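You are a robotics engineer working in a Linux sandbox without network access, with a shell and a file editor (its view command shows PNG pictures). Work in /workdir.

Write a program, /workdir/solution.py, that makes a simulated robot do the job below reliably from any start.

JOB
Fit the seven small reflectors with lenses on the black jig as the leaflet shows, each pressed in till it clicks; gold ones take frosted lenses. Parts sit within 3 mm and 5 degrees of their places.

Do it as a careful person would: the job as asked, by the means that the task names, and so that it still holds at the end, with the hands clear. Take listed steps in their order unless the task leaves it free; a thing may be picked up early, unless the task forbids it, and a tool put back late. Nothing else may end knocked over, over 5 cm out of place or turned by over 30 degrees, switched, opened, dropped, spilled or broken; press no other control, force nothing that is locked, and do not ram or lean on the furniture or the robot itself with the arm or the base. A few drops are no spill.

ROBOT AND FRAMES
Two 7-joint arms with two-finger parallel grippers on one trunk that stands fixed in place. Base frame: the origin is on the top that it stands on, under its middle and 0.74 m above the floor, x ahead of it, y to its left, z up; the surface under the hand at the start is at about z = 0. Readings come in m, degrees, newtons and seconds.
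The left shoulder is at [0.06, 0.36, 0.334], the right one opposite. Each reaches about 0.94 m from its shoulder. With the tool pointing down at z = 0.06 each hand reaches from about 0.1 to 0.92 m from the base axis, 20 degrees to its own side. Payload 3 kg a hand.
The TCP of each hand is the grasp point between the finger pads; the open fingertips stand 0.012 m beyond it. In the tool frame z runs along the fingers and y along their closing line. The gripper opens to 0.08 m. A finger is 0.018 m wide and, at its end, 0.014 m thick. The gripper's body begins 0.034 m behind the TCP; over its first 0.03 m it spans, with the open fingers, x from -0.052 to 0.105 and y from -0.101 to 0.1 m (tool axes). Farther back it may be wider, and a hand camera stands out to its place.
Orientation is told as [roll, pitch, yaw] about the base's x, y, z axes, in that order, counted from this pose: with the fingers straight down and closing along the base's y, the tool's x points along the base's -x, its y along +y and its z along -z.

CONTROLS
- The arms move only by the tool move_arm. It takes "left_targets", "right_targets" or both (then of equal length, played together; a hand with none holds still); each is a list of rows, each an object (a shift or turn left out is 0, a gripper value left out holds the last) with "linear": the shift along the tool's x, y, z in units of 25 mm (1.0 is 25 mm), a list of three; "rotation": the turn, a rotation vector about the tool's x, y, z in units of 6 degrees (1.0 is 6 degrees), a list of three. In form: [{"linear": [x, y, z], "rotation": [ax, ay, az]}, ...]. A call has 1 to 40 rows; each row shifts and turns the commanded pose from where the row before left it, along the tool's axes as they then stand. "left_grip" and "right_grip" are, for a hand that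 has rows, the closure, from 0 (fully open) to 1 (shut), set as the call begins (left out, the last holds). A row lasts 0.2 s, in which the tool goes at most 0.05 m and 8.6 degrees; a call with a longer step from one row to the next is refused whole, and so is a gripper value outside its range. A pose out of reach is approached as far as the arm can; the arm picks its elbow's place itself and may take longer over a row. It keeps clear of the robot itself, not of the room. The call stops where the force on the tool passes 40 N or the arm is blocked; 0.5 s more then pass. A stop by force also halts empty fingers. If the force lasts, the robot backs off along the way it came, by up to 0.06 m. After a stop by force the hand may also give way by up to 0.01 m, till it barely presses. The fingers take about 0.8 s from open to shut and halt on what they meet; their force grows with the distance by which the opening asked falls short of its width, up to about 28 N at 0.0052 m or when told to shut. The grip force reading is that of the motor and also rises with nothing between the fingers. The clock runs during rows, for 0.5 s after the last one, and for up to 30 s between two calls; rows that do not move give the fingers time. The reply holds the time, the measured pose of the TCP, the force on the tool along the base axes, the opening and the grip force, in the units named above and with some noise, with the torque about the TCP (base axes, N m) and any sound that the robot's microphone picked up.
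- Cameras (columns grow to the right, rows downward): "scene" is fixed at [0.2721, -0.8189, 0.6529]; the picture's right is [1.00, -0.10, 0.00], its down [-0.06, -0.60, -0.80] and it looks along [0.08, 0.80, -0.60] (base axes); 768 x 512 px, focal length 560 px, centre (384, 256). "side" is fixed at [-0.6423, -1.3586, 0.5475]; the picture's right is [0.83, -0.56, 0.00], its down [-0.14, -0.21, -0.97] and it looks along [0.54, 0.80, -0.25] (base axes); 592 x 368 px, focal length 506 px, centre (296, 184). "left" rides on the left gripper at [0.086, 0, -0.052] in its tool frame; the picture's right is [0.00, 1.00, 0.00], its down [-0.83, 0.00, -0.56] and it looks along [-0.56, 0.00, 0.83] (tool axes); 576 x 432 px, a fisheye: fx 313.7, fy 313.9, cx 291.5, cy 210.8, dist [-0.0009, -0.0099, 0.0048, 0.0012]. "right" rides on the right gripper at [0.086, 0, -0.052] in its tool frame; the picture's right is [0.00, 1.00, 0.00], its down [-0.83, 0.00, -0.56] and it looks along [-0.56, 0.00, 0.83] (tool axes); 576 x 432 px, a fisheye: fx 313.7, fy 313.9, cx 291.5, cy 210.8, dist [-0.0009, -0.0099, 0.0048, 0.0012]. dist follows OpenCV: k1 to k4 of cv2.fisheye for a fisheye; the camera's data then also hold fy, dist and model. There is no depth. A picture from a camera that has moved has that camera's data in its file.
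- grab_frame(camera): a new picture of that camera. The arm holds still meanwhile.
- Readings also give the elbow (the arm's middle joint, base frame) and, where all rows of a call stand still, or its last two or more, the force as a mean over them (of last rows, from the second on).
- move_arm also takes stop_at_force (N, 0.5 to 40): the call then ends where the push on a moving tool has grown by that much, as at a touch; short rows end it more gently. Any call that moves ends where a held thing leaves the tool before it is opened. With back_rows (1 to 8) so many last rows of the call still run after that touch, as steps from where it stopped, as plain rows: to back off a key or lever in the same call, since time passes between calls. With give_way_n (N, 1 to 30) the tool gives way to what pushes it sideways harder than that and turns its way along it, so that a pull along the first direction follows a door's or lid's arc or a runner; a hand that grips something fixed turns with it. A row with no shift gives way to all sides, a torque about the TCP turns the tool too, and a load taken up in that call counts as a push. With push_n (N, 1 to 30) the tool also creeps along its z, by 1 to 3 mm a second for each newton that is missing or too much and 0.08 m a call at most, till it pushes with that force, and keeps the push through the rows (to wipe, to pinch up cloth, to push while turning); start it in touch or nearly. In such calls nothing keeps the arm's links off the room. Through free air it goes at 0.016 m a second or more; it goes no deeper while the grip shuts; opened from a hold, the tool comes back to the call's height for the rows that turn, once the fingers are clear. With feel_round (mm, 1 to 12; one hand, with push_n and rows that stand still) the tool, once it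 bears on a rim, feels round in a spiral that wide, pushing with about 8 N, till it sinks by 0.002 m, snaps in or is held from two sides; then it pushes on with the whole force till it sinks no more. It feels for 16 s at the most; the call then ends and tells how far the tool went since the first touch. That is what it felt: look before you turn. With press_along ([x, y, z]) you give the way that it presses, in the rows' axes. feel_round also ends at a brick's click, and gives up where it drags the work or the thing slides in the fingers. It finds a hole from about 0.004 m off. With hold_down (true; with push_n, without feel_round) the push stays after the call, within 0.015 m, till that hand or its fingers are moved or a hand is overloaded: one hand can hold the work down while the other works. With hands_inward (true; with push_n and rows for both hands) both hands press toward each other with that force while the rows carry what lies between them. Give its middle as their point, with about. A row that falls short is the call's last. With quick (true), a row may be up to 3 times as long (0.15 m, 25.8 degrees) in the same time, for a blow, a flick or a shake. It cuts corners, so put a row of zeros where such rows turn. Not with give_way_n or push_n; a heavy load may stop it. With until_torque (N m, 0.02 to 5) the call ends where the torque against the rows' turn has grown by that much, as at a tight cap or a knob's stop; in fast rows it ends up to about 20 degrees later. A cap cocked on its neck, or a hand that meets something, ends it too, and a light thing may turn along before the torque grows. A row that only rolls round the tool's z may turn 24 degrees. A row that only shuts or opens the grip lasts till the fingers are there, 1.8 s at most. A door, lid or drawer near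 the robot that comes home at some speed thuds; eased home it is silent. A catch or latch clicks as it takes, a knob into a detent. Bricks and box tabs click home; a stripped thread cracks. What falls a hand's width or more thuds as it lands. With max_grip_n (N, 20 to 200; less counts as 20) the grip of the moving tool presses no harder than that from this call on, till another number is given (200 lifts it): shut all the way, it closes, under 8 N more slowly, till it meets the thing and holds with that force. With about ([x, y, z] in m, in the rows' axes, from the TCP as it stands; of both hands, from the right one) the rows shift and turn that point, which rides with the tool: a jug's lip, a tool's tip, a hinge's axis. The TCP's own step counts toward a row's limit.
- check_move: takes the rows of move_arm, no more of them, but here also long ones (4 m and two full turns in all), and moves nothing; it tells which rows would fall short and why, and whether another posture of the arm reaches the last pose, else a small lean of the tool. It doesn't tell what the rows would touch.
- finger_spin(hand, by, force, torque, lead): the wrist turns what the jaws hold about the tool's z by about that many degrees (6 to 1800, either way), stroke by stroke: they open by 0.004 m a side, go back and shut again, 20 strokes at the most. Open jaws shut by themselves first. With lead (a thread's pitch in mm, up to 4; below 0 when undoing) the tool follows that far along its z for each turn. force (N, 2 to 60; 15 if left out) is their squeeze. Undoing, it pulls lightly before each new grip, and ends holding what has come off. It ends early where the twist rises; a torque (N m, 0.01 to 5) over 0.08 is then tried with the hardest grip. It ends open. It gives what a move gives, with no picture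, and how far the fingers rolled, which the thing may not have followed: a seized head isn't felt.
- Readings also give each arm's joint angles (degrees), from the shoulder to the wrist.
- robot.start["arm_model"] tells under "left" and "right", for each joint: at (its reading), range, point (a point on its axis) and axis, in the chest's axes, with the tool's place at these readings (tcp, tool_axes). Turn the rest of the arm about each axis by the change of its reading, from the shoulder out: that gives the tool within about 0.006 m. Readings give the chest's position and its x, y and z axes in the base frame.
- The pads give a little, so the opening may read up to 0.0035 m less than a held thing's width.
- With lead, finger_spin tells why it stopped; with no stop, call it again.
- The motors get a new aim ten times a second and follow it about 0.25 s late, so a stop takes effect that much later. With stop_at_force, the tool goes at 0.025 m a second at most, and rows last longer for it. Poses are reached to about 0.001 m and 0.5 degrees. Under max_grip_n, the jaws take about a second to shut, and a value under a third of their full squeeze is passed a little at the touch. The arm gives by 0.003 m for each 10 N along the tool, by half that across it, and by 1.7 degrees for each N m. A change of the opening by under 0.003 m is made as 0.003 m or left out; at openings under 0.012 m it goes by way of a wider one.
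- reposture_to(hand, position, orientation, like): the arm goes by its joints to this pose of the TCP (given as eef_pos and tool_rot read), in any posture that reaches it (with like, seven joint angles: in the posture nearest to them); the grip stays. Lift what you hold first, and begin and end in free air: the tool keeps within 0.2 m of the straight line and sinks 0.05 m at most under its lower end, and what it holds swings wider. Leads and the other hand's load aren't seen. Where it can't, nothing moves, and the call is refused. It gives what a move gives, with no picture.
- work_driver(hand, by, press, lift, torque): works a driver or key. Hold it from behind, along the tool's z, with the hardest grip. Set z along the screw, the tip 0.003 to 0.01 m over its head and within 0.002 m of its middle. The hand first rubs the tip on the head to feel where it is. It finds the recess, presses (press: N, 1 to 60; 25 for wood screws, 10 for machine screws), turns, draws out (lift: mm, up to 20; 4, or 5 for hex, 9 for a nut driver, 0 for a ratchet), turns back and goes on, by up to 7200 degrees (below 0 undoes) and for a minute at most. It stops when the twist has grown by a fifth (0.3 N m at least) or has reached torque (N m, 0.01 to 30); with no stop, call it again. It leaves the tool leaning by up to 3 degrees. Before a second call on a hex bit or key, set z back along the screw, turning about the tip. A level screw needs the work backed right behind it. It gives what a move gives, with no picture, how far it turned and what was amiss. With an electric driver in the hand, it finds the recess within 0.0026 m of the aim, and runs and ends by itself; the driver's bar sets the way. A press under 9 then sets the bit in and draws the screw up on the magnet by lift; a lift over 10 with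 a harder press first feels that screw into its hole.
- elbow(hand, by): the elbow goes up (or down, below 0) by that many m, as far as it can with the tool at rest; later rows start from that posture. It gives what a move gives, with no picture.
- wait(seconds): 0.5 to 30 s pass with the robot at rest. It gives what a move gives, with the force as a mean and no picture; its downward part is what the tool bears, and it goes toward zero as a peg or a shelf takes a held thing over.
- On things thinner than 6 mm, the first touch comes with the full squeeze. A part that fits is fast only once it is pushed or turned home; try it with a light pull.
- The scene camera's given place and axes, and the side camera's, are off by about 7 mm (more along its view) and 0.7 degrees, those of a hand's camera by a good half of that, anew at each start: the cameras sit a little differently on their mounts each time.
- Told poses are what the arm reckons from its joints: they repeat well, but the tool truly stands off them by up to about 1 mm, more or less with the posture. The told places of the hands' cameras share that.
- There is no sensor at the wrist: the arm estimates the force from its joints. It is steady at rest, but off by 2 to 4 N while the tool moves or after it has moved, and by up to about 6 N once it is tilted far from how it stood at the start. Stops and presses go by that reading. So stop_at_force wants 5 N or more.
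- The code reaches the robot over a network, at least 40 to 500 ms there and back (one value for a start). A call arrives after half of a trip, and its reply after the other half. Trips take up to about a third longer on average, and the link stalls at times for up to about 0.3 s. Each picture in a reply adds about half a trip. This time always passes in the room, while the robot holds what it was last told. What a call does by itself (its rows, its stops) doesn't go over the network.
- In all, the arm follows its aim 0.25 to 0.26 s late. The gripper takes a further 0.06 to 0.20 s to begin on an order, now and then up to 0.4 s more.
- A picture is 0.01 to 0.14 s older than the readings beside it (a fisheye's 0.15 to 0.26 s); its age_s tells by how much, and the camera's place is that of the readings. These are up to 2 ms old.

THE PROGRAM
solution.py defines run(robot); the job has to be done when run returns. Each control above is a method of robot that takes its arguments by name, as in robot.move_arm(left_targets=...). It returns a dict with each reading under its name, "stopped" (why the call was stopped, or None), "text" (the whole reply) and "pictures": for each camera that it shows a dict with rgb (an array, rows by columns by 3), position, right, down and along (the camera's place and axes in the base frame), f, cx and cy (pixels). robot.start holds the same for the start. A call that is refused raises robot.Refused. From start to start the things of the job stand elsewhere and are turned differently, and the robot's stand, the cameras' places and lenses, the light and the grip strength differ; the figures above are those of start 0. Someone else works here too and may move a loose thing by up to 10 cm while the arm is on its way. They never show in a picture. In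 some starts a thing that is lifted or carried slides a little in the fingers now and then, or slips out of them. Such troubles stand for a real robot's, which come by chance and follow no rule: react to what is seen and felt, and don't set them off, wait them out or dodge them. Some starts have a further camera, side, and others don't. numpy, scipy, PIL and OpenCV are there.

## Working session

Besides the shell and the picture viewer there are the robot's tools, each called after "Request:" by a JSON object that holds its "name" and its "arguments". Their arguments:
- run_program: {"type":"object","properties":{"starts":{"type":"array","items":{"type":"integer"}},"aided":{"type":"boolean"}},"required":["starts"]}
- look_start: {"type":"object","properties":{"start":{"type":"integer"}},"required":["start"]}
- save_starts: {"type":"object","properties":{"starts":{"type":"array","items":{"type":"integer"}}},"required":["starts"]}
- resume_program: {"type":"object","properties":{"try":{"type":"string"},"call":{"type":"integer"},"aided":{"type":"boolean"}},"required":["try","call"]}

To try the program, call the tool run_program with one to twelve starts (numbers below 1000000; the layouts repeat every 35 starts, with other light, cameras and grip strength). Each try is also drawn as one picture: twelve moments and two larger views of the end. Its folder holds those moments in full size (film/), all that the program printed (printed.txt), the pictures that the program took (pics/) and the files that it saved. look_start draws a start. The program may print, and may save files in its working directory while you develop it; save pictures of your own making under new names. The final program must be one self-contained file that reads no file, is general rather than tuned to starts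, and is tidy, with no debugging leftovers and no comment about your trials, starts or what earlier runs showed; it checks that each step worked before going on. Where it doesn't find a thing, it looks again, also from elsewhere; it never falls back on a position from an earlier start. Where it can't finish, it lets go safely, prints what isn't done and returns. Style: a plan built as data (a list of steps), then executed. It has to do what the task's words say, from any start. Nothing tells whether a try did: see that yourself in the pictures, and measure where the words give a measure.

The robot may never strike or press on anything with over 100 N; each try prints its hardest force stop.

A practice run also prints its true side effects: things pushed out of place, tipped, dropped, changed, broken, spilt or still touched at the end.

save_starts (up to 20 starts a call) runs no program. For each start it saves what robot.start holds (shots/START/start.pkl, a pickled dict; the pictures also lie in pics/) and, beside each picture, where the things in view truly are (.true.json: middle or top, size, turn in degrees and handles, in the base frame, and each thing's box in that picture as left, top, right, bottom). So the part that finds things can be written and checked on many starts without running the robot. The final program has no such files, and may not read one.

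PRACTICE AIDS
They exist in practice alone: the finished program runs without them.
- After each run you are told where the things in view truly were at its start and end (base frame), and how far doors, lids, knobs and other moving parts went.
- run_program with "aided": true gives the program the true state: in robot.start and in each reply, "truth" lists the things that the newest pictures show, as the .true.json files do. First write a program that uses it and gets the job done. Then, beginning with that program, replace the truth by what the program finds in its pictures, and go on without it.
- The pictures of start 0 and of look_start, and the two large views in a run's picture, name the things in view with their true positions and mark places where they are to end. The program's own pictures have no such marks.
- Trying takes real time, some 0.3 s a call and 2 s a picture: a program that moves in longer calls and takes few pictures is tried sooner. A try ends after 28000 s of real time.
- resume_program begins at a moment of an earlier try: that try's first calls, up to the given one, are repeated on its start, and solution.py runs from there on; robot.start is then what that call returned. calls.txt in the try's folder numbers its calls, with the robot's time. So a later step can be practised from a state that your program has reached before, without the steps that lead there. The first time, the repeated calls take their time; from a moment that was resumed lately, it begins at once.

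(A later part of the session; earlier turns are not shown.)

```bash
cd /workdir && ls && wc -l base.py parts.py job.py dbg.py && cat base.py
```

```text
all.pkl
all2.pkl
base.py
cam.py
common.py
crops.py
data.py
dbg.py
ds
ds.py
e3.py
e4.py
e5.py
e6.py
e7.py
ev1.py
ev2.py
fk.py
job.py
kin.py
layouts.pkl
lib0.py
m0.txt
m1.txt
mock.py
mont.py
mv.py
parts.py
parts0.py
per.py
per2.py
pics
recal.py
res0.py
runs
shots
solution.py
start0
t1.py
t2.py
t3.py
t4.py
t5.py
t6.py
t7.py
t8.py
test1.py
test2.py
test3.py
test4.py
v
  461 base.py
  174 parts.py
  353 job.py
   38 dbg.py
 1026 total
from contextlib import suppress
from typing import NamedTuple

import cv2
import numpy as np
from scipy.ndimage import gaussian_filter1d, map_coordinates
from scipy.optimize import least_squares
from scipy.signal import fftconvolve
from scipy.sparse import csr_matrix
from scipy.sparse.csgraph import dijkstra
from scipy.spatial import distance_matrix
from scipy.spatial.transform import Rotation

# The jig: seat centres in its own frame, half its size, printed ring radius, height of its top (m).
SEATS = np.array([[0, .08], [0, 0], [0, -.08], [.07, .04], [.07, -.04], [-.07, .04], [-.07, -.04]])
PLATE = (0.116, 0.121)
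RING_RADIUS = 0.027
JIG_TOP = 0.012
TRAY_FLOOR = 0.004
FINGERTIP = 0.012
DOWN = np.diag([-1.0, 1.0, -1.0])
SIDE = {"left": 1, "right": -1}
UPRIGHT = [80, 14, -80, 115, 13, 68, 0]
PARKED = [150, 35, -150, 120, 15, 95, 0]


class Trouble(Exception):
    """A step did not work out."""


def tool_axes(roll, pitch, yaw):
    return Rotation.from_euler("xyz", [roll, pitch, yaw], degrees=True).as_matrix() @ DOWN


def turned(points, angle):
    c, s = np.cos(angle), np.sin(angle)
    return np.asarray(points) @ np.array([[c, s], [-s, c]])


def point(xy, z):
    return np.stack(np.broadcast_arrays(xy[0], xy[1], z), -1).astype(float)


# ---------------------------------------------------------------- cameras

class View:
    """A picture with its camera; mount corrects the told place (shift, turn) in the camera's axes."""

    def __init__(self, picture, mount=np.zeros(6)):
        self.picture = picture
        self.rgb = np.asarray(picture["rgb"], np.float32)
        told = Rotation.from_matrix(np.array([picture[k] for k in ("right", "down", "along")]).T)
        self.told = np.array(picture["position"], float), told.as_matrix()
        self.focal = np.array([picture["f"], picture.get("fy", picture["f"])])
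        self.centre = np.array([picture["cx"], picture["cy"]])
        self.dist = picture["dist"] if picture.get("model") == "fisheye" else None
        self.correct(mount)

    def correct(self, mount):
        self.origin = self.told[0] + self.told[1] @ mount[:3]
        self.axes = self.told[1] @ Rotation.from_rotvec(mount[3:]).as_matrix()
        return self

    def stretch(self, angle):
        return 1 + sum(k * angle ** (2 * i + 2) for i, k in enumerate(self.dist))

    def project(self, points):
        q = (points - self.origin) @ self.axes
        if self.dist is None:
            scale = 1 / np.maximum(q[..., 2], 1e-3)
        else:
            off_axis = np.hypot(q[..., 0], q[..., 1]) + 1e-12
            angle = np.minimum(np.arctan2(off_axis, q[..., 2]), 1.4)
            scale = angle * self.stretch(angle) / off_axis
        return q[..., :2] * scale[..., None] * self.focal + self.centre

    def rays(self, pixels):
        q = (pixels - self.centre) / self.focal
        seen = np.hypot(q[..., 0], q[..., 1]) + 1e-12
        angle = np.arctan(seen) if self.dist is None else seen
        for _ in range(0 if self.dist is None else 5):
            angle = seen / self.stretch(angle)
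        rays = np.concatenate([q * (np.sin(angle) / seen)[..., None], np.cos(angle)[..., None]], -1)
        return rays @ self.axes.T

    def on_plane(self, pixels, z):
        rays = self.rays(pixels)
        return self.origin[:2] + rays[..., :2] * ((z - self.origin[2]) / rays[..., 2:])

    def shows(self, pixels):
        return ((pixels > 2) & (pixels < np.array(self.rgb.shape[1::-1]) - 3)).all(-1)

    def sample(self, image, pixels):
        return map_coordinates(image, [pixels[..., 1], pixels[..., 0]], order=1, mode="nearest")

    def from_above(self, centre, half, z, step):
        """The picture redrawn on the plane at height z: grid of places, colours, and where it is seen."""
        half = np.broadcast_to(half, 2)
        axes = [c + step * np.arange(-round(h / step), round(h / step) + 1) for c, h in zip(centre, half)]
        grid = np.stack(np.meshgrid(*axes, indexing="ij"), -1)
        pixels = self.project(np.dstack([grid, np.full(grid.shape[:2], z)])).astype(np.float32)
        colours = cv2.remap(self.rgb, pixels, None, cv2.INTER_LINEAR, borderMode=cv2.BORDER_REPLICATE)
        return grid, colours, self.shows(pixels)


def ring_kernel(radius, width=1.0):
    n = int(radius + 3 * width) + 1
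    kernel = np.exp(-0.5 * ((np.hypot(*np.mgrid[-n:n + 1, -n:n + 1]) - radius) / width) ** 2)
    return (kernel / kernel.sum()).astype(np.float32)


def blur(image, sigma):
    return cv2.GaussianBlur(image, (0, 0), sigma)


# ---------------------------------------------------------------- the jig

def seat_places(jig):
    return jig[:2] + turned(SEATS, jig[3])


def match_jig(view, centre, half, heights=(0.002, 0.012, 0.022), turns=(-0.05, 0, 0.05)):
    """The pose [x, y, z, turn] near the centre that best matches the seven rings, the middle row gold."""
    best = (-np.inf, None)
    for z in heights:
        grid, colours, seen = view.from_above(centre, np.add(half, 0.11), z, 0.001)
        red, blue = np.log(colours[..., 0] + 15), np.log(colours[..., 2] + 15)
        maps = []
        for shade in (red - blue, blue):
            ridge = np.clip(blur(shade, 0.8) - blur(shade, 3), -0.15, 0.15) * seen
            rings = cv2.filter2D(ridge, -1, ring_kernel(RING_RADIUS * 1000))
            maps.append(blur(cv2.dilate(rings, np.ones((3, 3))), 1))
        rows, cols = np.array(seen.shape) - 220
        for turn in turns:
            offsets = 110 + np.round(turned(SEATS, turn) * 1000).astype(int)
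            score = sum(maps[k >= 3][i:i + rows, j:j + cols] for k, (i, j) in enumerate(offsets))
            i, j = np.unravel_index(score.argmax(), score.shape)
            if score[i, j] > best[0]:
                best = (score[i, j], np.array([*grid[i + 110, j + 110], z, turn]))
    return best[1]


def ring_points(view, jig, reach):
    """Rows of (seat, column, row): pixels on the printed rings, searched within reach of where they are expected."""
    angles = jig[3] + np.radians([a for a in range(0, 360, 4) if abs(a % 90 - 45) > 19])
    radii = RING_RADIUS + np.arange(-reach - 0.002, reach + 0.002, 0.0001)
    spokes = np.stack([np.outer(np.cos(angles), radii), np.outer(np.sin(angles), radii)], -1)
    found = []
    for seat, place in enumerate(seat_places(jig)):
        pixels = view.project(np.dstack([place + spokes, np.full(spokes.shape[:2], jig[2])]))
        profile = gaussian_filter1d(view.sample(view.rgb[..., 0], pixels), 5, axis=1)
        for spoke, line in zip(pixels, profile):
            i = 20 + line[20:-20].argmax()
            if view.shows(spoke).all() and 20 < i < len(line) - 21 and line[i] > 1.2 * max(line[i - 20], line[i + 20]):
                found.append((seat, *spoke[i]))
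    return np.array(found).reshape(-1, 3)


def ring_errors(view, jig, points):
    """How far each of these pixels lies off its ring, in mm."""
    offsets = view.on_plane(points[:, 1:], jig[2]) - seat_places(jig)[points[:, 0].astype(int)]
    return 1000 * (np.linalg.norm(offsets, axis=1) - RING_RADIUS)


def trace_rings(view, jig, mount):
    """The ring pixels of a picture whose camera's mount is only roughly known."""
    guess = match_jig(view.correct(mount), jig[:2], 0.025, JIG_TOP + np.arange(-0.021, 0.022, 0.003), [jig[3]])
    for reach in (0.004, 0.002, 0.0015):
        points = ring_points(view.correct(mount), guess, reach)
        mount = least_squares(lambda m: np.r_[ring_errors(view.correct(m), guess, points), 10 * m], mount,
                              loss="soft_l1", f_scale=0.2, x_scale=0.001).x
    return points[abs(ring_errors(view.correct(mount), guess, points)) < 0.4]


def fit_mount(views, jig, mount):
    """Better values for the camera's mount and the jig's pose, and whether all seven rings bear them out."""
    def errors(x):
        rings = [ring_errors(view.correct(x[:6]), np.insert(x[6:], 2, JIG_TOP), points) for view, points in zip(views, traces)]
        return np.concatenate(rings + [x[:6] / 0.01])
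    traces = [trace_rings(view, jig, mount) for view in views]
    fit = least_squares(errors, np.r_[mount, np.delete(jig, 2)], x_scale=0.001)
    traced = np.bincount(np.concatenate(traces)[:, 0].astype(int), minlength=len(SEATS))
    return fit.x[:6], np.insert(fit.x[6:], 2, JIG_TOP), traced.min() > 30 and np.mean(fit.fun ** 2) < 0.5 ** 2


# ---------------------------------------------------------------- the arms

class Kinematics:
    """Joint angles (degrees, one posture a row) to and from poses, and a rough body of spheres."""

    def __init__(self, model, chest):
        self.at, self.range = np.array(model["at"]), np.array(model["range"])
        self.range[5, 0] = 0  # Bent any farther, the hand comes too near its own forearm.
        self.axis = np.array(model["axis"]) / np.linalg.norm(model["axis"], axis=1)[:, None]
        self.point, self.tcp = np.array(model["point"]) + chest, np.array(model["tcp"]) + chest
        self.tool = Rotation.from_matrix(np.array(model["tool_axes"]).T).as_matrix()

    def forward(self, joints):
        turn, shift, points, axes = np.tile(np.eye(3), (len(joints), 1, 1)), 0.0, [], []
        for k in range(7):
            points.append(turn @ self.point[k] + shift)
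            axes.append(turn @ self.axis[k])
            step = Rotation.from_rotvec(np.outer(joints[:, k] - self.at[k], self.axis[k]), degrees=True)
            turn = turn @ step.as_matrix()
            shift = points[-1] - turn @ self.point[k]
        return turn @ self.tcp + shift, turn @ self.tool, np.stack(points, 1), np.stack(axes, 1)

    def solve(self, place, axes, seeds):
        """The postures next to the seeds that reach the pose, and which of them do. The last joint runs free."""
        joints = np.array(seeds, float)
        for _ in range(30):
            tcp, tool, points, hinges = self.forward(joints)
            error = np.c_[place - tcp, 0.3 * Rotation.from_matrix(axes @ tool.transpose(0, 2, 1)).as_rotvec()]
            rates = np.concatenate([np.cross(hinges, tcp[:, None] - points), 0.3 * hinges], 2)
            push = np.linalg.solve(rates.transpose(0, 2, 1) @ rates + 1e-4 * np.eye(6), error[..., None])
            step = np.degrees(rates @ push)[..., 0]
            joints += step / np.maximum(1, abs(step).max(1) / 25)[:, None]
            joints[:, :6] = np.clip(joints[:, :6], *self.range[:6].T)
        return joints, np.linalg.norm(error, axis=1) < 3e-4

    def spheres(self, joints):
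        """Centres and radii of the arm's body: six that stay at the shoulder, four up to the elbow, then the rest."""
        tcp, tool, points, hinges = self.forward(joints)
        shoulder, elbow, wrist = points[:, 0], points[:, 3], points[:, 4]
        forearm = hinges[:, 4] * np.sign(np.sum(hinges[:, 4] * (wrist - elbow), 1))[:, None]
        body = [(shoulder - [0, 0, drop], radius) for drop, radius in ((.3, .078), (.23, .068), (.16, .06), (.08, .06))]
        body += [(shoulder + d * hinges[:, 1], .06) for d in (-.06, .06)]
        body += [(shoulder + share * (points[:, 2] - shoulder), .06) for share in (.4, .75)]
        body += [(elbow + d * hinges[:, 3], .06) for d in (-.06, .06)]
        body += [(wrist - back * forearm + aside * hinges[:, 5], radius) for back, aside, radius in (
            (.3, 0, .06), (.22, 0, .06), (.17, -.055, .045), (.11, -.075, .04), (.05, -.075, .04), (0, -.065, .05),
            (0, .01, .05))]
        body += [(tcp + tool @ np.array(local), radius) for *local, radius in (
            (0, 0, -.25, .047), (0, 0, -.19, .047), (0, 0, -.13, .047), (0, 0, -.07, .045), (0, .07, -.065, .035),
            (0, -.07, -.065, .035), (.086, 0, -.055, .025), (0, .04, -.01, .02), (0, -.04, -.01, .02))]
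        return np.stack([centre for centre, _ in body], 1), np.array([radius for _, radius in body])


def gap(centres, radii, other_centres, other_radii):
    """The least gap between two sets of spheres, for each posture."""
    distance = np.linalg.norm(centres[:, :, None] - other_centres[..., None, :, :], axis=-1)
    return (distance - radii[:, None] - other_radii).min((1, 2))


POLE = np.array([[0.04, 0, 0.07], [0, 0, 0.04]] + [[0.015 - 0.19 * z, 0, z] for z in np.arange(0.1, 0.85, 0.05)])
POLE_RADII = np.array([0.04, 0.05] + [0.025] * (len(POLE) - 2))
RANDOM = np.random.default_rng(0)
SEEDS = RANDOM.uniform([-20, 5, -100, 90, -60, 0, -90], [140, 70, 60, 170, 160, 80, 30], (1500, 7))


class Arm:
    def __init__(self, cell, hand):
        self.cell, self.robot, self.hand, self.side = cell, cell.robot, hand, SIDE[hand]
        start = cell.robot.start
        self.kinematics = Kinematics(start["arm_model"][hand], np.array(start["chest position"]))
        self.mount = np.zeros(6)
        self.elbow_limit = 0.38
        self.jig = None
        self.clicked = False
        self.aim = self.place, self.axes

    def read(self, name):
        return np.array(self.cell.reading[f"{self.hand}_{name}"], float)

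    @property
    def place(self):
        return self.read("eef_pos")

    @property
    def axes(self):
        return tool_axes(*self.read("tool_rot"))

    @property
    def joints(self):
        return self.read("joint angles")

    @property
    def holding(self):
        return self.read("grip_force") > 5 and self.read("opening") > 0.008

    def look(self):
        """A picture from the hand's camera, once the arm has settled."""
        self.note(self.robot.wait(seconds=0.5), self.aim)
        return Sight(self.robot.grab_frame(camera=self.hand)["pictures"][self.hand], self.mount, self.jig)

    def note(self, reply, aim):
        self.cell.reading = reply
        self.aim = (self.place, self.axes) if reply["stopped"] else aim
        self.clicked |= "snap" in str(reply.get("heard"))
        return reply

    def glide(self, place, axes=None, step=0.03, rest=0, **options):
        """A straight move of the tool, which may be stopped on the way."""
        (start, now), axes = self.aim, self.aim[1] if axes is None else axes
        turn = Rotation.from_matrix(now.T @ axes).as_rotvec(degrees=True)
        count = int(min(max(np.linalg.norm(place - start) / step, np.linalg.norm(turn) / 8), 35)) + 1
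        rows = []
        for _ in range(count):
            rows.append({"linear": (now.T @ (place - start) / count / 0.025).tolist(),
                         "rotation": (turn / count / 6).tolist()})
            now = now @ Rotation.from_rotvec(turn / count, degrees=True).as_matrix()
        reply = self.robot.move_arm(**{f"{self.hand}_targets": rows + [{}] * rest}, **options)
        return self.note(reply, (np.array(place), axes))

    def move(self, place, axes=None, step=0.03):
        """A straight move through free air."""
        if stopped := self.glide(place, axes, step)["stopped"]:
            raise Trouble(stopped)

    def push(self, depth):
        return self.glide(self.aim[0] - [0, 0, depth], rest=1)

    def lower(self, place, step, force):
        """Go down to a place till the push has grown by that force, making up for the arm's sideways lag."""
        return self.glide(place + point(self.aim[0] - self.place, 0), step=step, stop_at_force=force)

    def set_opening(self, opening, **options):
        order = {f"{self.hand}_targets": [{}], f"{self.hand}_grip": 1 - opening / 0.08}
        return self.note(self.robot.move_arm(**order, **options), self.aim)

    def clearance(self, joints):
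        """The gap to the pole, the other arm and the arm's own foot and shoulder, less what the robot keeps free."""
        centres, radii = self.kinematics.spheres(joints)
        other = next(arm for arm in self.cell.arms.values() if arm is not self)
        theirs, their_radii = other.kinematics.spheres(other.joints[None])
        return np.minimum(gap(centres[:, 6:], radii[6:], np.r_[POLE, theirs[0]], np.r_[POLE_RADII, their_radii]),
                          gap(centres[:, 12:], radii[12:], centres[:, :6], radii[:6])) - 0.03

    def room_gap(self, joints):
        """The least gap to the strip behind the jig in which the leaflet leans, and to the wall beyond it."""
        centres, radii = self.kinematics.spheres(joints)
        x, y, z = np.moveaxis(centres - point(self.jig, 0), -1, 0)
        leaflet = np.max([0.81 * (0.155 - x) + 0.59 * z, abs(y) - 0.33, z - 0.27], 0)
        return (np.minimum(leaflet, 0.37 - x) - radii).min(1)

    def margin(self, joints):
        low, high = self.kinematics.range.T
        return np.minimum(joints - low, high - joints)

    def elbow(self, joints):
        return self.side * self.kinematics.forward(joints)[2][:, 3, 1]

    def strain(self, joints):
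        """How poor each posture is; infinite where it cannot be used. Elbows stay inboard, off the walls."""
        margin, clearance, elbow = self.margin(joints), self.clearance(joints), self.elbow(joints)
        cost = 4 * (np.maximum(0, 1 - margin / [30, 20, 30, 14, 30, 25, 30]) ** 2).sum(1)
        cost += 6 * np.maximum(0, 1 - clearance / 0.03) ** 2 + ((elbow - 0.24) / 0.18) ** 2
        cost += 6 * np.maximum(0, 1 - self.room_gap(joints) / 0.04) ** 2
        return np.where((margin.min(1) > 1) & (clearance > 0) & (elbow < self.elbow_limit), cost, np.inf)

    def postures(self, stages, axes, extra=0.0):
        """(posture, index, strain), best first, for the tool axes of each index; the stages are places passed in turn."""
        index = np.arange(len(SEEDS)) % len(axes)
        joints, first, strain = SEEDS, None, np.broadcast_to(extra, len(axes))[index]
        for stage in stages:
            joints, reached = self.kinematics.solve(np.broadcast_to(stage, (len(axes), 3))[index], axes[index], joints)
            if first is None:
                low = self.kinematics.range[6].mean() - 180
                joints[:, 6] = (joints[:, 6] - low) % 360 + low
                reached &= joints[:, 1] > 5
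                first = joints
            strain = strain + np.where(reached, self.strain(joints), np.inf) / len(stages)
            joints, first, index, strain = (part[np.isfinite(strain)] for part in (joints, first, index, strain))
            if not len(joints):
                return []
        return [(first[i], index[i], strain[i]) for i in np.argsort(strain)]

    def waypoints(self, ends, count, slack):
        """Postures scattered between the first of the ends and the others, the tool leaning about as it does there."""
        def angles(joints):
            return Rotation.from_matrix(self.kinematics.forward(joints)[1] @ DOWN).as_euler("xyz", degrees=True)

        def between(values, spread):
            return values[0] + share * (values[towards] - values[0]) + RANDOM.normal(0, spread, (count, len(spread)))
        towards, share = RANDOM.integers(1, len(ends), count), RANDOM.random((count, 1))
        seeds = between(ends, [20] * 7)
        places = between(self.kinematics.forward(ends)[0], [0.04, 0.04, slack]) + [0, 0, 2 * slack]
        axes = Rotation.from_euler("xyz", np.c_[between(angles(ends)[:, :2], [6, 8]), angles(seeds)[:, 2]], degrees=True)
        joints, reached = self.kinematics.solve(places, axes.as_matrix() @ DOWN, seeds)
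        return joints[reached & (joints[:, 1] > 5)]

    def route(self, goals, costs, slack, count):
        """(index of a goal posture, the postures on the way to it): the tool keeps its height, clear of everything."""
        ends = np.r_[[self.joints], goals]
        tcp, tools, _, _ = self.kinematics.forward(ends)
        floor, ceiling = tcp[:, 2].min() - slack, tcp[:, 2].max() + 6 * slack
        leans = tools[:, 2, :2].min(0), tools[:, 2, :2].max(0)
        least = min(0, self.clearance(ends)[0]), min(0.01, *self.room_gap(ends)) - 0.003
        limit = max(self.elbow_limit, self.elbow(ends)[0] + 0.005)

        def level(joints):
            tcp, tools, points, _ = self.kinematics.forward(joints)
            tilt = np.linalg.norm(tools[:, 2, :2] - np.clip(tools[:, 2, :2], *leans), axis=1)
            return ((tcp[:, 2] - 0.04 * tilt > floor) & (tcp[:, 2] < ceiling) & (tilt < 0.3)
                    & (self.side * points[:, 3, 1] < limit))

        def free(joints):
            return level(joints) & (self.clearance(joints) >= least[0]) & (self.room_gap(joints) >= least[1])
        nodes = self.waypoints(ends, count, slack)
        nodes = np.r_[ends, nodes[free(nodes) & (self.margin(nodes).min(1) > 1)]]
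        lengths = np.triu(distance_matrix(nodes, nodes))
        for share in (0.5, 0.25, 0.75):
            i, j = np.nonzero((lengths > 0) & (lengths < 200))
            kept = level(nodes[i] + share * (nodes[j] - nodes[i]))
            lengths = csr_matrix((lengths[i, j] * kept, (i, j)), lengths.shape).toarray()
        weights = (lengths > 0) * (0.3 + lengths / 150)
        for _ in range(200):
            totals, previous = dijkstra(weights, directed=False, indices=0, return_predecessors=True)
            path = [1 + np.argmin(totals[1:len(ends)] + costs)]
            if np.isinf(totals[path[0]]):
                break
            while path[0]:
                path.insert(0, previous[path[0]])
            blocked = [(i, j) for i, j in zip(path, path[1:]) if not free(np.linspace(nodes[i], nodes[j], 25)[1:]).all()]
            if not blocked:
                return path[-1] - 1, nodes[path[1:-1]]
            for i, j in blocked:
                weights[i, j] = weights[j, i] = 0
        return None, None

    def swing(self, joints, place=None, axes=None):
        """Go by the joints to a posture; unless the jaws are wide open, in pieces that each tilt the tool only a little."""
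        leg = np.linspace(self.joints, joints, 41)
        places, tools, _, _ = self.kinematics.forward(leg)
        if place is not None:
            places[-1], tools[-1] = place, axes
        stops = [0]
        for i in range(1, 40):
            if self.read("opening") < 0.079 and np.linalg.norm(tools[i + 1, 2] - tools[stops[-1], 2]) > 0.1:
                stops.append(i)
        for i in stops[1:] + [40]:
            angles = Rotation.from_matrix(tools[i] @ DOWN).as_euler("xyz", degrees=True)
            reply = self.robot.reposture_to(hand=self.hand, position=places[i].tolist(), orientation=angles.tolist(),
                                            like=leg[i].tolist())
            if self.note(reply, (places[i], tools[i]))["stopped"]:
                raise Trouble(reply["stopped"])
            if abs(self.joints - leg[i]).max() > 15 and (i < 40 or place is None):
                return False
        return True

    def travel(self, stages, axes, extra=0.0, slack=0.005):
        """Go in a good posture to the first stage with one of the axes given; returns their index."""
        options = []
        for option in self.postures(stages, axes, extra):
            if len(options) < 30 and all(abs(option[0] - other[0]).max() > 20 for other in options):
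                options.append(option)
        if not options:
            raise Trouble(f"the {self.hand} arm cannot reach {np.round(stages[0], 3)}")
        goals, indices, strains = map(np.array, zip(*options))
        for count in (200, 500, 500, 900, 900):
            best, way = self.route(goals, strains, slack, count)
            if best is None or (count == 200 and strains[best] > strains[0] + 3):
                continue
            try:
                index = indices[best]
                place = np.broadcast_to(stages[0], (len(axes), 3))[index]
                if all(map(self.swing, way)) and self.swing(goals[best], place, axes[index]):
                    return index
            except self.robot.Refused:
                strains[best] += 2
        raise Trouble(f"the {self.hand} arm finds no way to {np.round(stages[0], 3)}")
```

```bash
cd /workdir && cat parts.py
```

```text
# ---------------------------------------------------------------- the parts

class Shape(NamedTuple):
    name: str
    hand: str
    edges: np.ndarray  # Circles that show: radius, height (mm); weights for brightening outward, for any edge.
    least_score: float
    spacing: float  # The least distance between two of them.
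    profile: tuple  # Heights over the foot, and the radius at each.
    tip_height: float  # Of the fingertips over the foot, in the grip.
    width: float
    opening: float
    squeeze: float
    hover: float
    seat_height: float  # Of the foot over the jig, laid in but not pressed.
    seat_yaws: range
    stand_off: float

    @property
    def height(self):
        return self.profile[0][-1]

    @property
    def radius(self):
        return self.profile[1][0]


LENS = Shape(
    name="lens", hand="left",
    edges=np.array([(27.4, 7.6, -1, 0), (25.7, 7.3, .4, 0), (25, 2.4, -.6, 0), (23.8, 2.2, .4, 0), (27.4, 0, -.5, 0)]),
    least_score=0.23, spacing=0.012,
    profile=((0, 0.008), (0.0275, 0.0275)), tip_height=0.0013, width=0.054, opening=0.068, squeeze=20,
    hover=0.058, seat_height=0, seat_yaws=range(-180, 180, 90), stand_off=0)
REFLECTOR = Shape(
    name="reflector", hand="right",
    edges=np.array([(8.9, 33.7, .5, 1), (10.7, 33.7, -.5, 0), (22.3, 3, .6, 0), (24.9, 2.5, -.3, .6)]),
    least_score=0.19, spacing=0.025,
    profile=((0, 0.012, 0.026, 0.034), (0.025, 0.021, 0.011, 0.01)), tip_height=0.0268, width=0.02, opening=0.08,
    squeeze=200, hover=0.1, seat_height=0.0034, seat_yaws=range(-180, 180, 15), stand_off=0.045)
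SHAPES = {"frosted": LENS, "clear": LENS, "gold": REFLECTOR, "silver": REFLECTOR}
CIRCLE = np.array([[np.cos(angle), np.sin(angle), 0] for angle in np.radians(np.arange(0, 360, 7.5))])


def slopes(colours, sigma, reach, floor):
    """The brightness gradient along columns and rows, as a share of the strongest edge nearby."""
    down, right = np.gradient(blur(np.log(colours[..., 1] + 20), sigma))
    strongest = cv2.dilate(right ** 2 + down ** 2, np.ones((reach, reach)))
    return np.dstack([right, down]) / np.sqrt(strongest + floor ** 2)[..., None]


class Sight(View):
    """A hand camera's picture, in which parts are found by their circular edges.

    A pose is a part's foot (the middle of its underside) and its turns about x and y.
    """

    def __init__(self, picture, mount, jig):
        super().__init__(picture, mount)
        self.jig = jig
        self.coarse, self.fine = slopes(self.rgb, 1.4, 11, 0.008), slopes(self.rgb, 0.7, 9, 0.012)

    def responses(self, field, shape, poses):
        """What each of the shape's circles adds to its likeness at each pose; a perfect match sums to one."""
        circles = np.array([CIRCLE * radius + [0, 0, height] for radius, height in shape.edges[:, :2] / 1000])
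        turns = Rotation.from_rotvec(np.c_[poses[:, 3:], np.zeros(len(poses))]).as_matrix()
        pixels = self.project(poses[:, None, None, :3] + circles @ turns.transpose(0, 2, 1)[:, None]).astype(np.float32)
        tangent = np.roll(pixels, 1, 2) - np.roll(pixels, -1, 2)
        tangent /= np.linalg.norm(tangent, axis=-1, keepdims=True) + 1e-9
        slope = cv2.remap(field, pixels.reshape(len(poses), -1, 2), None, cv2.INTER_LINEAR).reshape(pixels.shape)
        outward = slope[..., 0] * tangent[..., 1] - slope[..., 1] * tangent[..., 0]
        across = abs(outward) - abs((slope * tangent).sum(-1))
        weights = shape.edges[:, 2:] / abs(shape.edges[:, 2:]).sum()
        return outward.mean(2) * weights[:, 0] + across.mean(2) * weights[:, 1]

    def fit(self, shape, foot, ground=None):
        """The part that fits best near a place: level at that height, or in any pose above a ground that is given."""
        pose = np.r_[foot, 0, 0]
        spread, count = ([0.002, 0.002, 0, 0, 0], 80) if ground is None else ([0.002, 0.002, 0.003, 0.12, 0.12], 240)
        for field, rounds, share in ((self.coarse, 3, 1), (self.fine, 7, 0.5)):
            scatter = np.diag(np.square(spread) * share ** 2)
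            for _ in range(rounds):
                poses = RANDOM.multivariate_normal(pose, scatter, count)
                if ground is not None:
                    poses[:, 2] = np.maximum(poses[:, 2], ground + shape.radius * np.sin(np.hypot(*poses[:, 3:].T)))
                best = poses[np.argsort(-self.responses(field, shape, poses).sum(1))[:count // 8]]
                pose, scatter = best.mean(0), 0.7 * np.cov(best.T) + 0.2 * scatter
        return Part(self, shape, pose)

    def levels(self, shape, foot):
        """The heights at which a part's foot can rest there, the likeliest first."""
        if (abs(turned(foot[:2] - self.jig[:2], -self.jig[3])) < PLATE).all():
            return sorted({JIG_TOP + shape.seat_height, JIG_TOP}, reverse=True)
        return TRAY_FLOOR, 0

    def measure(self, shape, foot):
        """The part that shows near this place, taken as lying flat unless it plainly does not; or None."""
        middle, levels = self.project(foot + [0, 0, shape.height / 2]), self.levels(shape, foot)
        flat = max((self.fit(shape, point(self.on_plane(middle, z + shape.height / 2), z)) for z in levels),
                   key=lambda part: part.score + 0.02 * (part.foot[2] > levels[0] - 0.001))
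        free = self.fit(shape, flat.foot + [0, 0, 0.003], ground=levels[-1])
        askew = free.score > flat.score + 0.04 and (free.tilt > 6 or free.foot[2] > levels[0] + 0.004)
        return next((part for part in [free] * int(askew) + [flat] if part.real), None)

    def spot(self, shape, centre, half):
        """All the parts of this shape that show within half of the centre."""
        peaks = []
        for level in (TRAY_FLOOR, JIG_TOP + 0.003):
            votes = 0
            for radius, height, rising, any_edge in shape.edges:
                grid, colours, seen = self.from_above(centre[:2], half + 0.03, level + height / 1000, 0.001)
                slope = slopes(colours, 0.8, 7, 0.012) @ [1, 1j] * seen
                ring = ring_kernel(radius, 0.6)
                inward = np.exp(1j * np.arctan2(*(len(ring) // 2 - np.indices(ring.shape))))
                votes += rising * fftconvolve(slope, ring / inward, "same").real
                votes += any_edge * fftconvolve(slope ** 2 / (abs(slope) + 1e-9), ring / inward ** 2, "same").real
            votes = votes / abs(shape.edges[:, 2:]).sum() * (abs(grid - centre[:2]).max(-1) < half)
            best = (votes == cv2.dilate(votes, np.ones((25, 25)))) & (votes > 0.13)
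            peaks += [(vote, point(place, level)) for vote, place in zip(votes[best], grid[best])]
        parts = []
        for _, foot in sorted(peaks, key=lambda peak: -peak[0])[:30]:
            if self.unhidden(shape, foot) and all(part.distance(foot) > shape.spacing for part in parts):
                parts += filter(None, [self.measure(shape, foot)])
        return parts

    def unhidden(self, shape, foot):
        """Whether a part there lies inside the picture and clear of the open fingers."""
        pixels = self.project(np.r_[foot + shape.radius * CIRCLE, foot + 0.01 * CIRCLE + [0, 0, shape.height]])
        aside, down = ((pixels - self.centre) / self.focal).T
        return np.mean(self.shows(pixels) & ((down < 0.25) | ((abs(aside) < 0.27) & (down < 0.6)))) > 0.9

    def colours(self, points):
        pixels = self.project(points)
        return np.stack([self.sample(channel, pixels) for channel in np.moveaxis(self.rgb, -1, 0)], -1)

    def roughness(self, points):
        """The share of each row of points that lies on edges."""
        edges = np.linalg.norm(np.gradient(blur(np.log(self.rgb + 20), 1), axis=(0, 1)), axis=(0, 3)) > 0.05
        return self.sample(edges.astype(float), self.project(points)).mean(-1)


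class Part:
    def __init__(self, sight, shape, pose):
        self.sight, self.shape, self.seat = sight, shape, None
        self.foot, self.tilt = pose[:3], np.degrees(np.hypot(*pose[3:]))
        responses = sight.responses(sight.fine, shape, pose[None])[0]
        self.score = responses.sum()
        self.real = self.score > shape.least_score and responses[0] > 0.05
        self.kind = self.lens_kind() if shape is LENS else self.reflector_kind()

    def distance(self, place):
        return np.linalg.norm(self.foot[:2] - place[:2])

    def colours(self, *circles):
        return self.sight.colours(np.concatenate([self.foot + radius * CIRCLE + [0, 0, z] for radius, z in circles]))

    def lens_kind(self):
        """A frosted lens is whiter than its ground all over; a clear one only where it glares."""
        inside = self.colours(*[(radius, 0.002) for radius in (0.006, 0.011, 0.016, 0.021)]).min(1)
        outside = self.colours((0.031, 0), (0.033, 0)).min(1)
        self.white=np.percentile(inside, 10) / (np.percentile(outside, 25) + 40)
        return "frosted" if np.percentile(inside, 10) > 1.1 * np.percentile(outside, 25) + 44 else "clear"

    def reflector_kind(self):
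        _, green, blue = self.colours((0.014, 0.021), (0.017, 0.017), (0.02, 0.013)).T + 10
        self.white=np.median(blue / green)
        return "gold" if np.median(blue / green) < 0.75 else "silver"

    def clutter(self, yaws):
        """A cost for rims and the like where the fingers come down beside a lens."""
        pads = [[x, side * y] for x in np.linspace(-0.013, 0.013, 12) for y in np.linspace(0.034, 0.051, 10) for side in (-1, 1)]
        points = np.array([point(turned(pads, yaw).T, 0.004) for yaw in np.radians(yaws)])
        return 5 * self.sight.roughness(self.foot + points) if self.shape is LENS else 0
```

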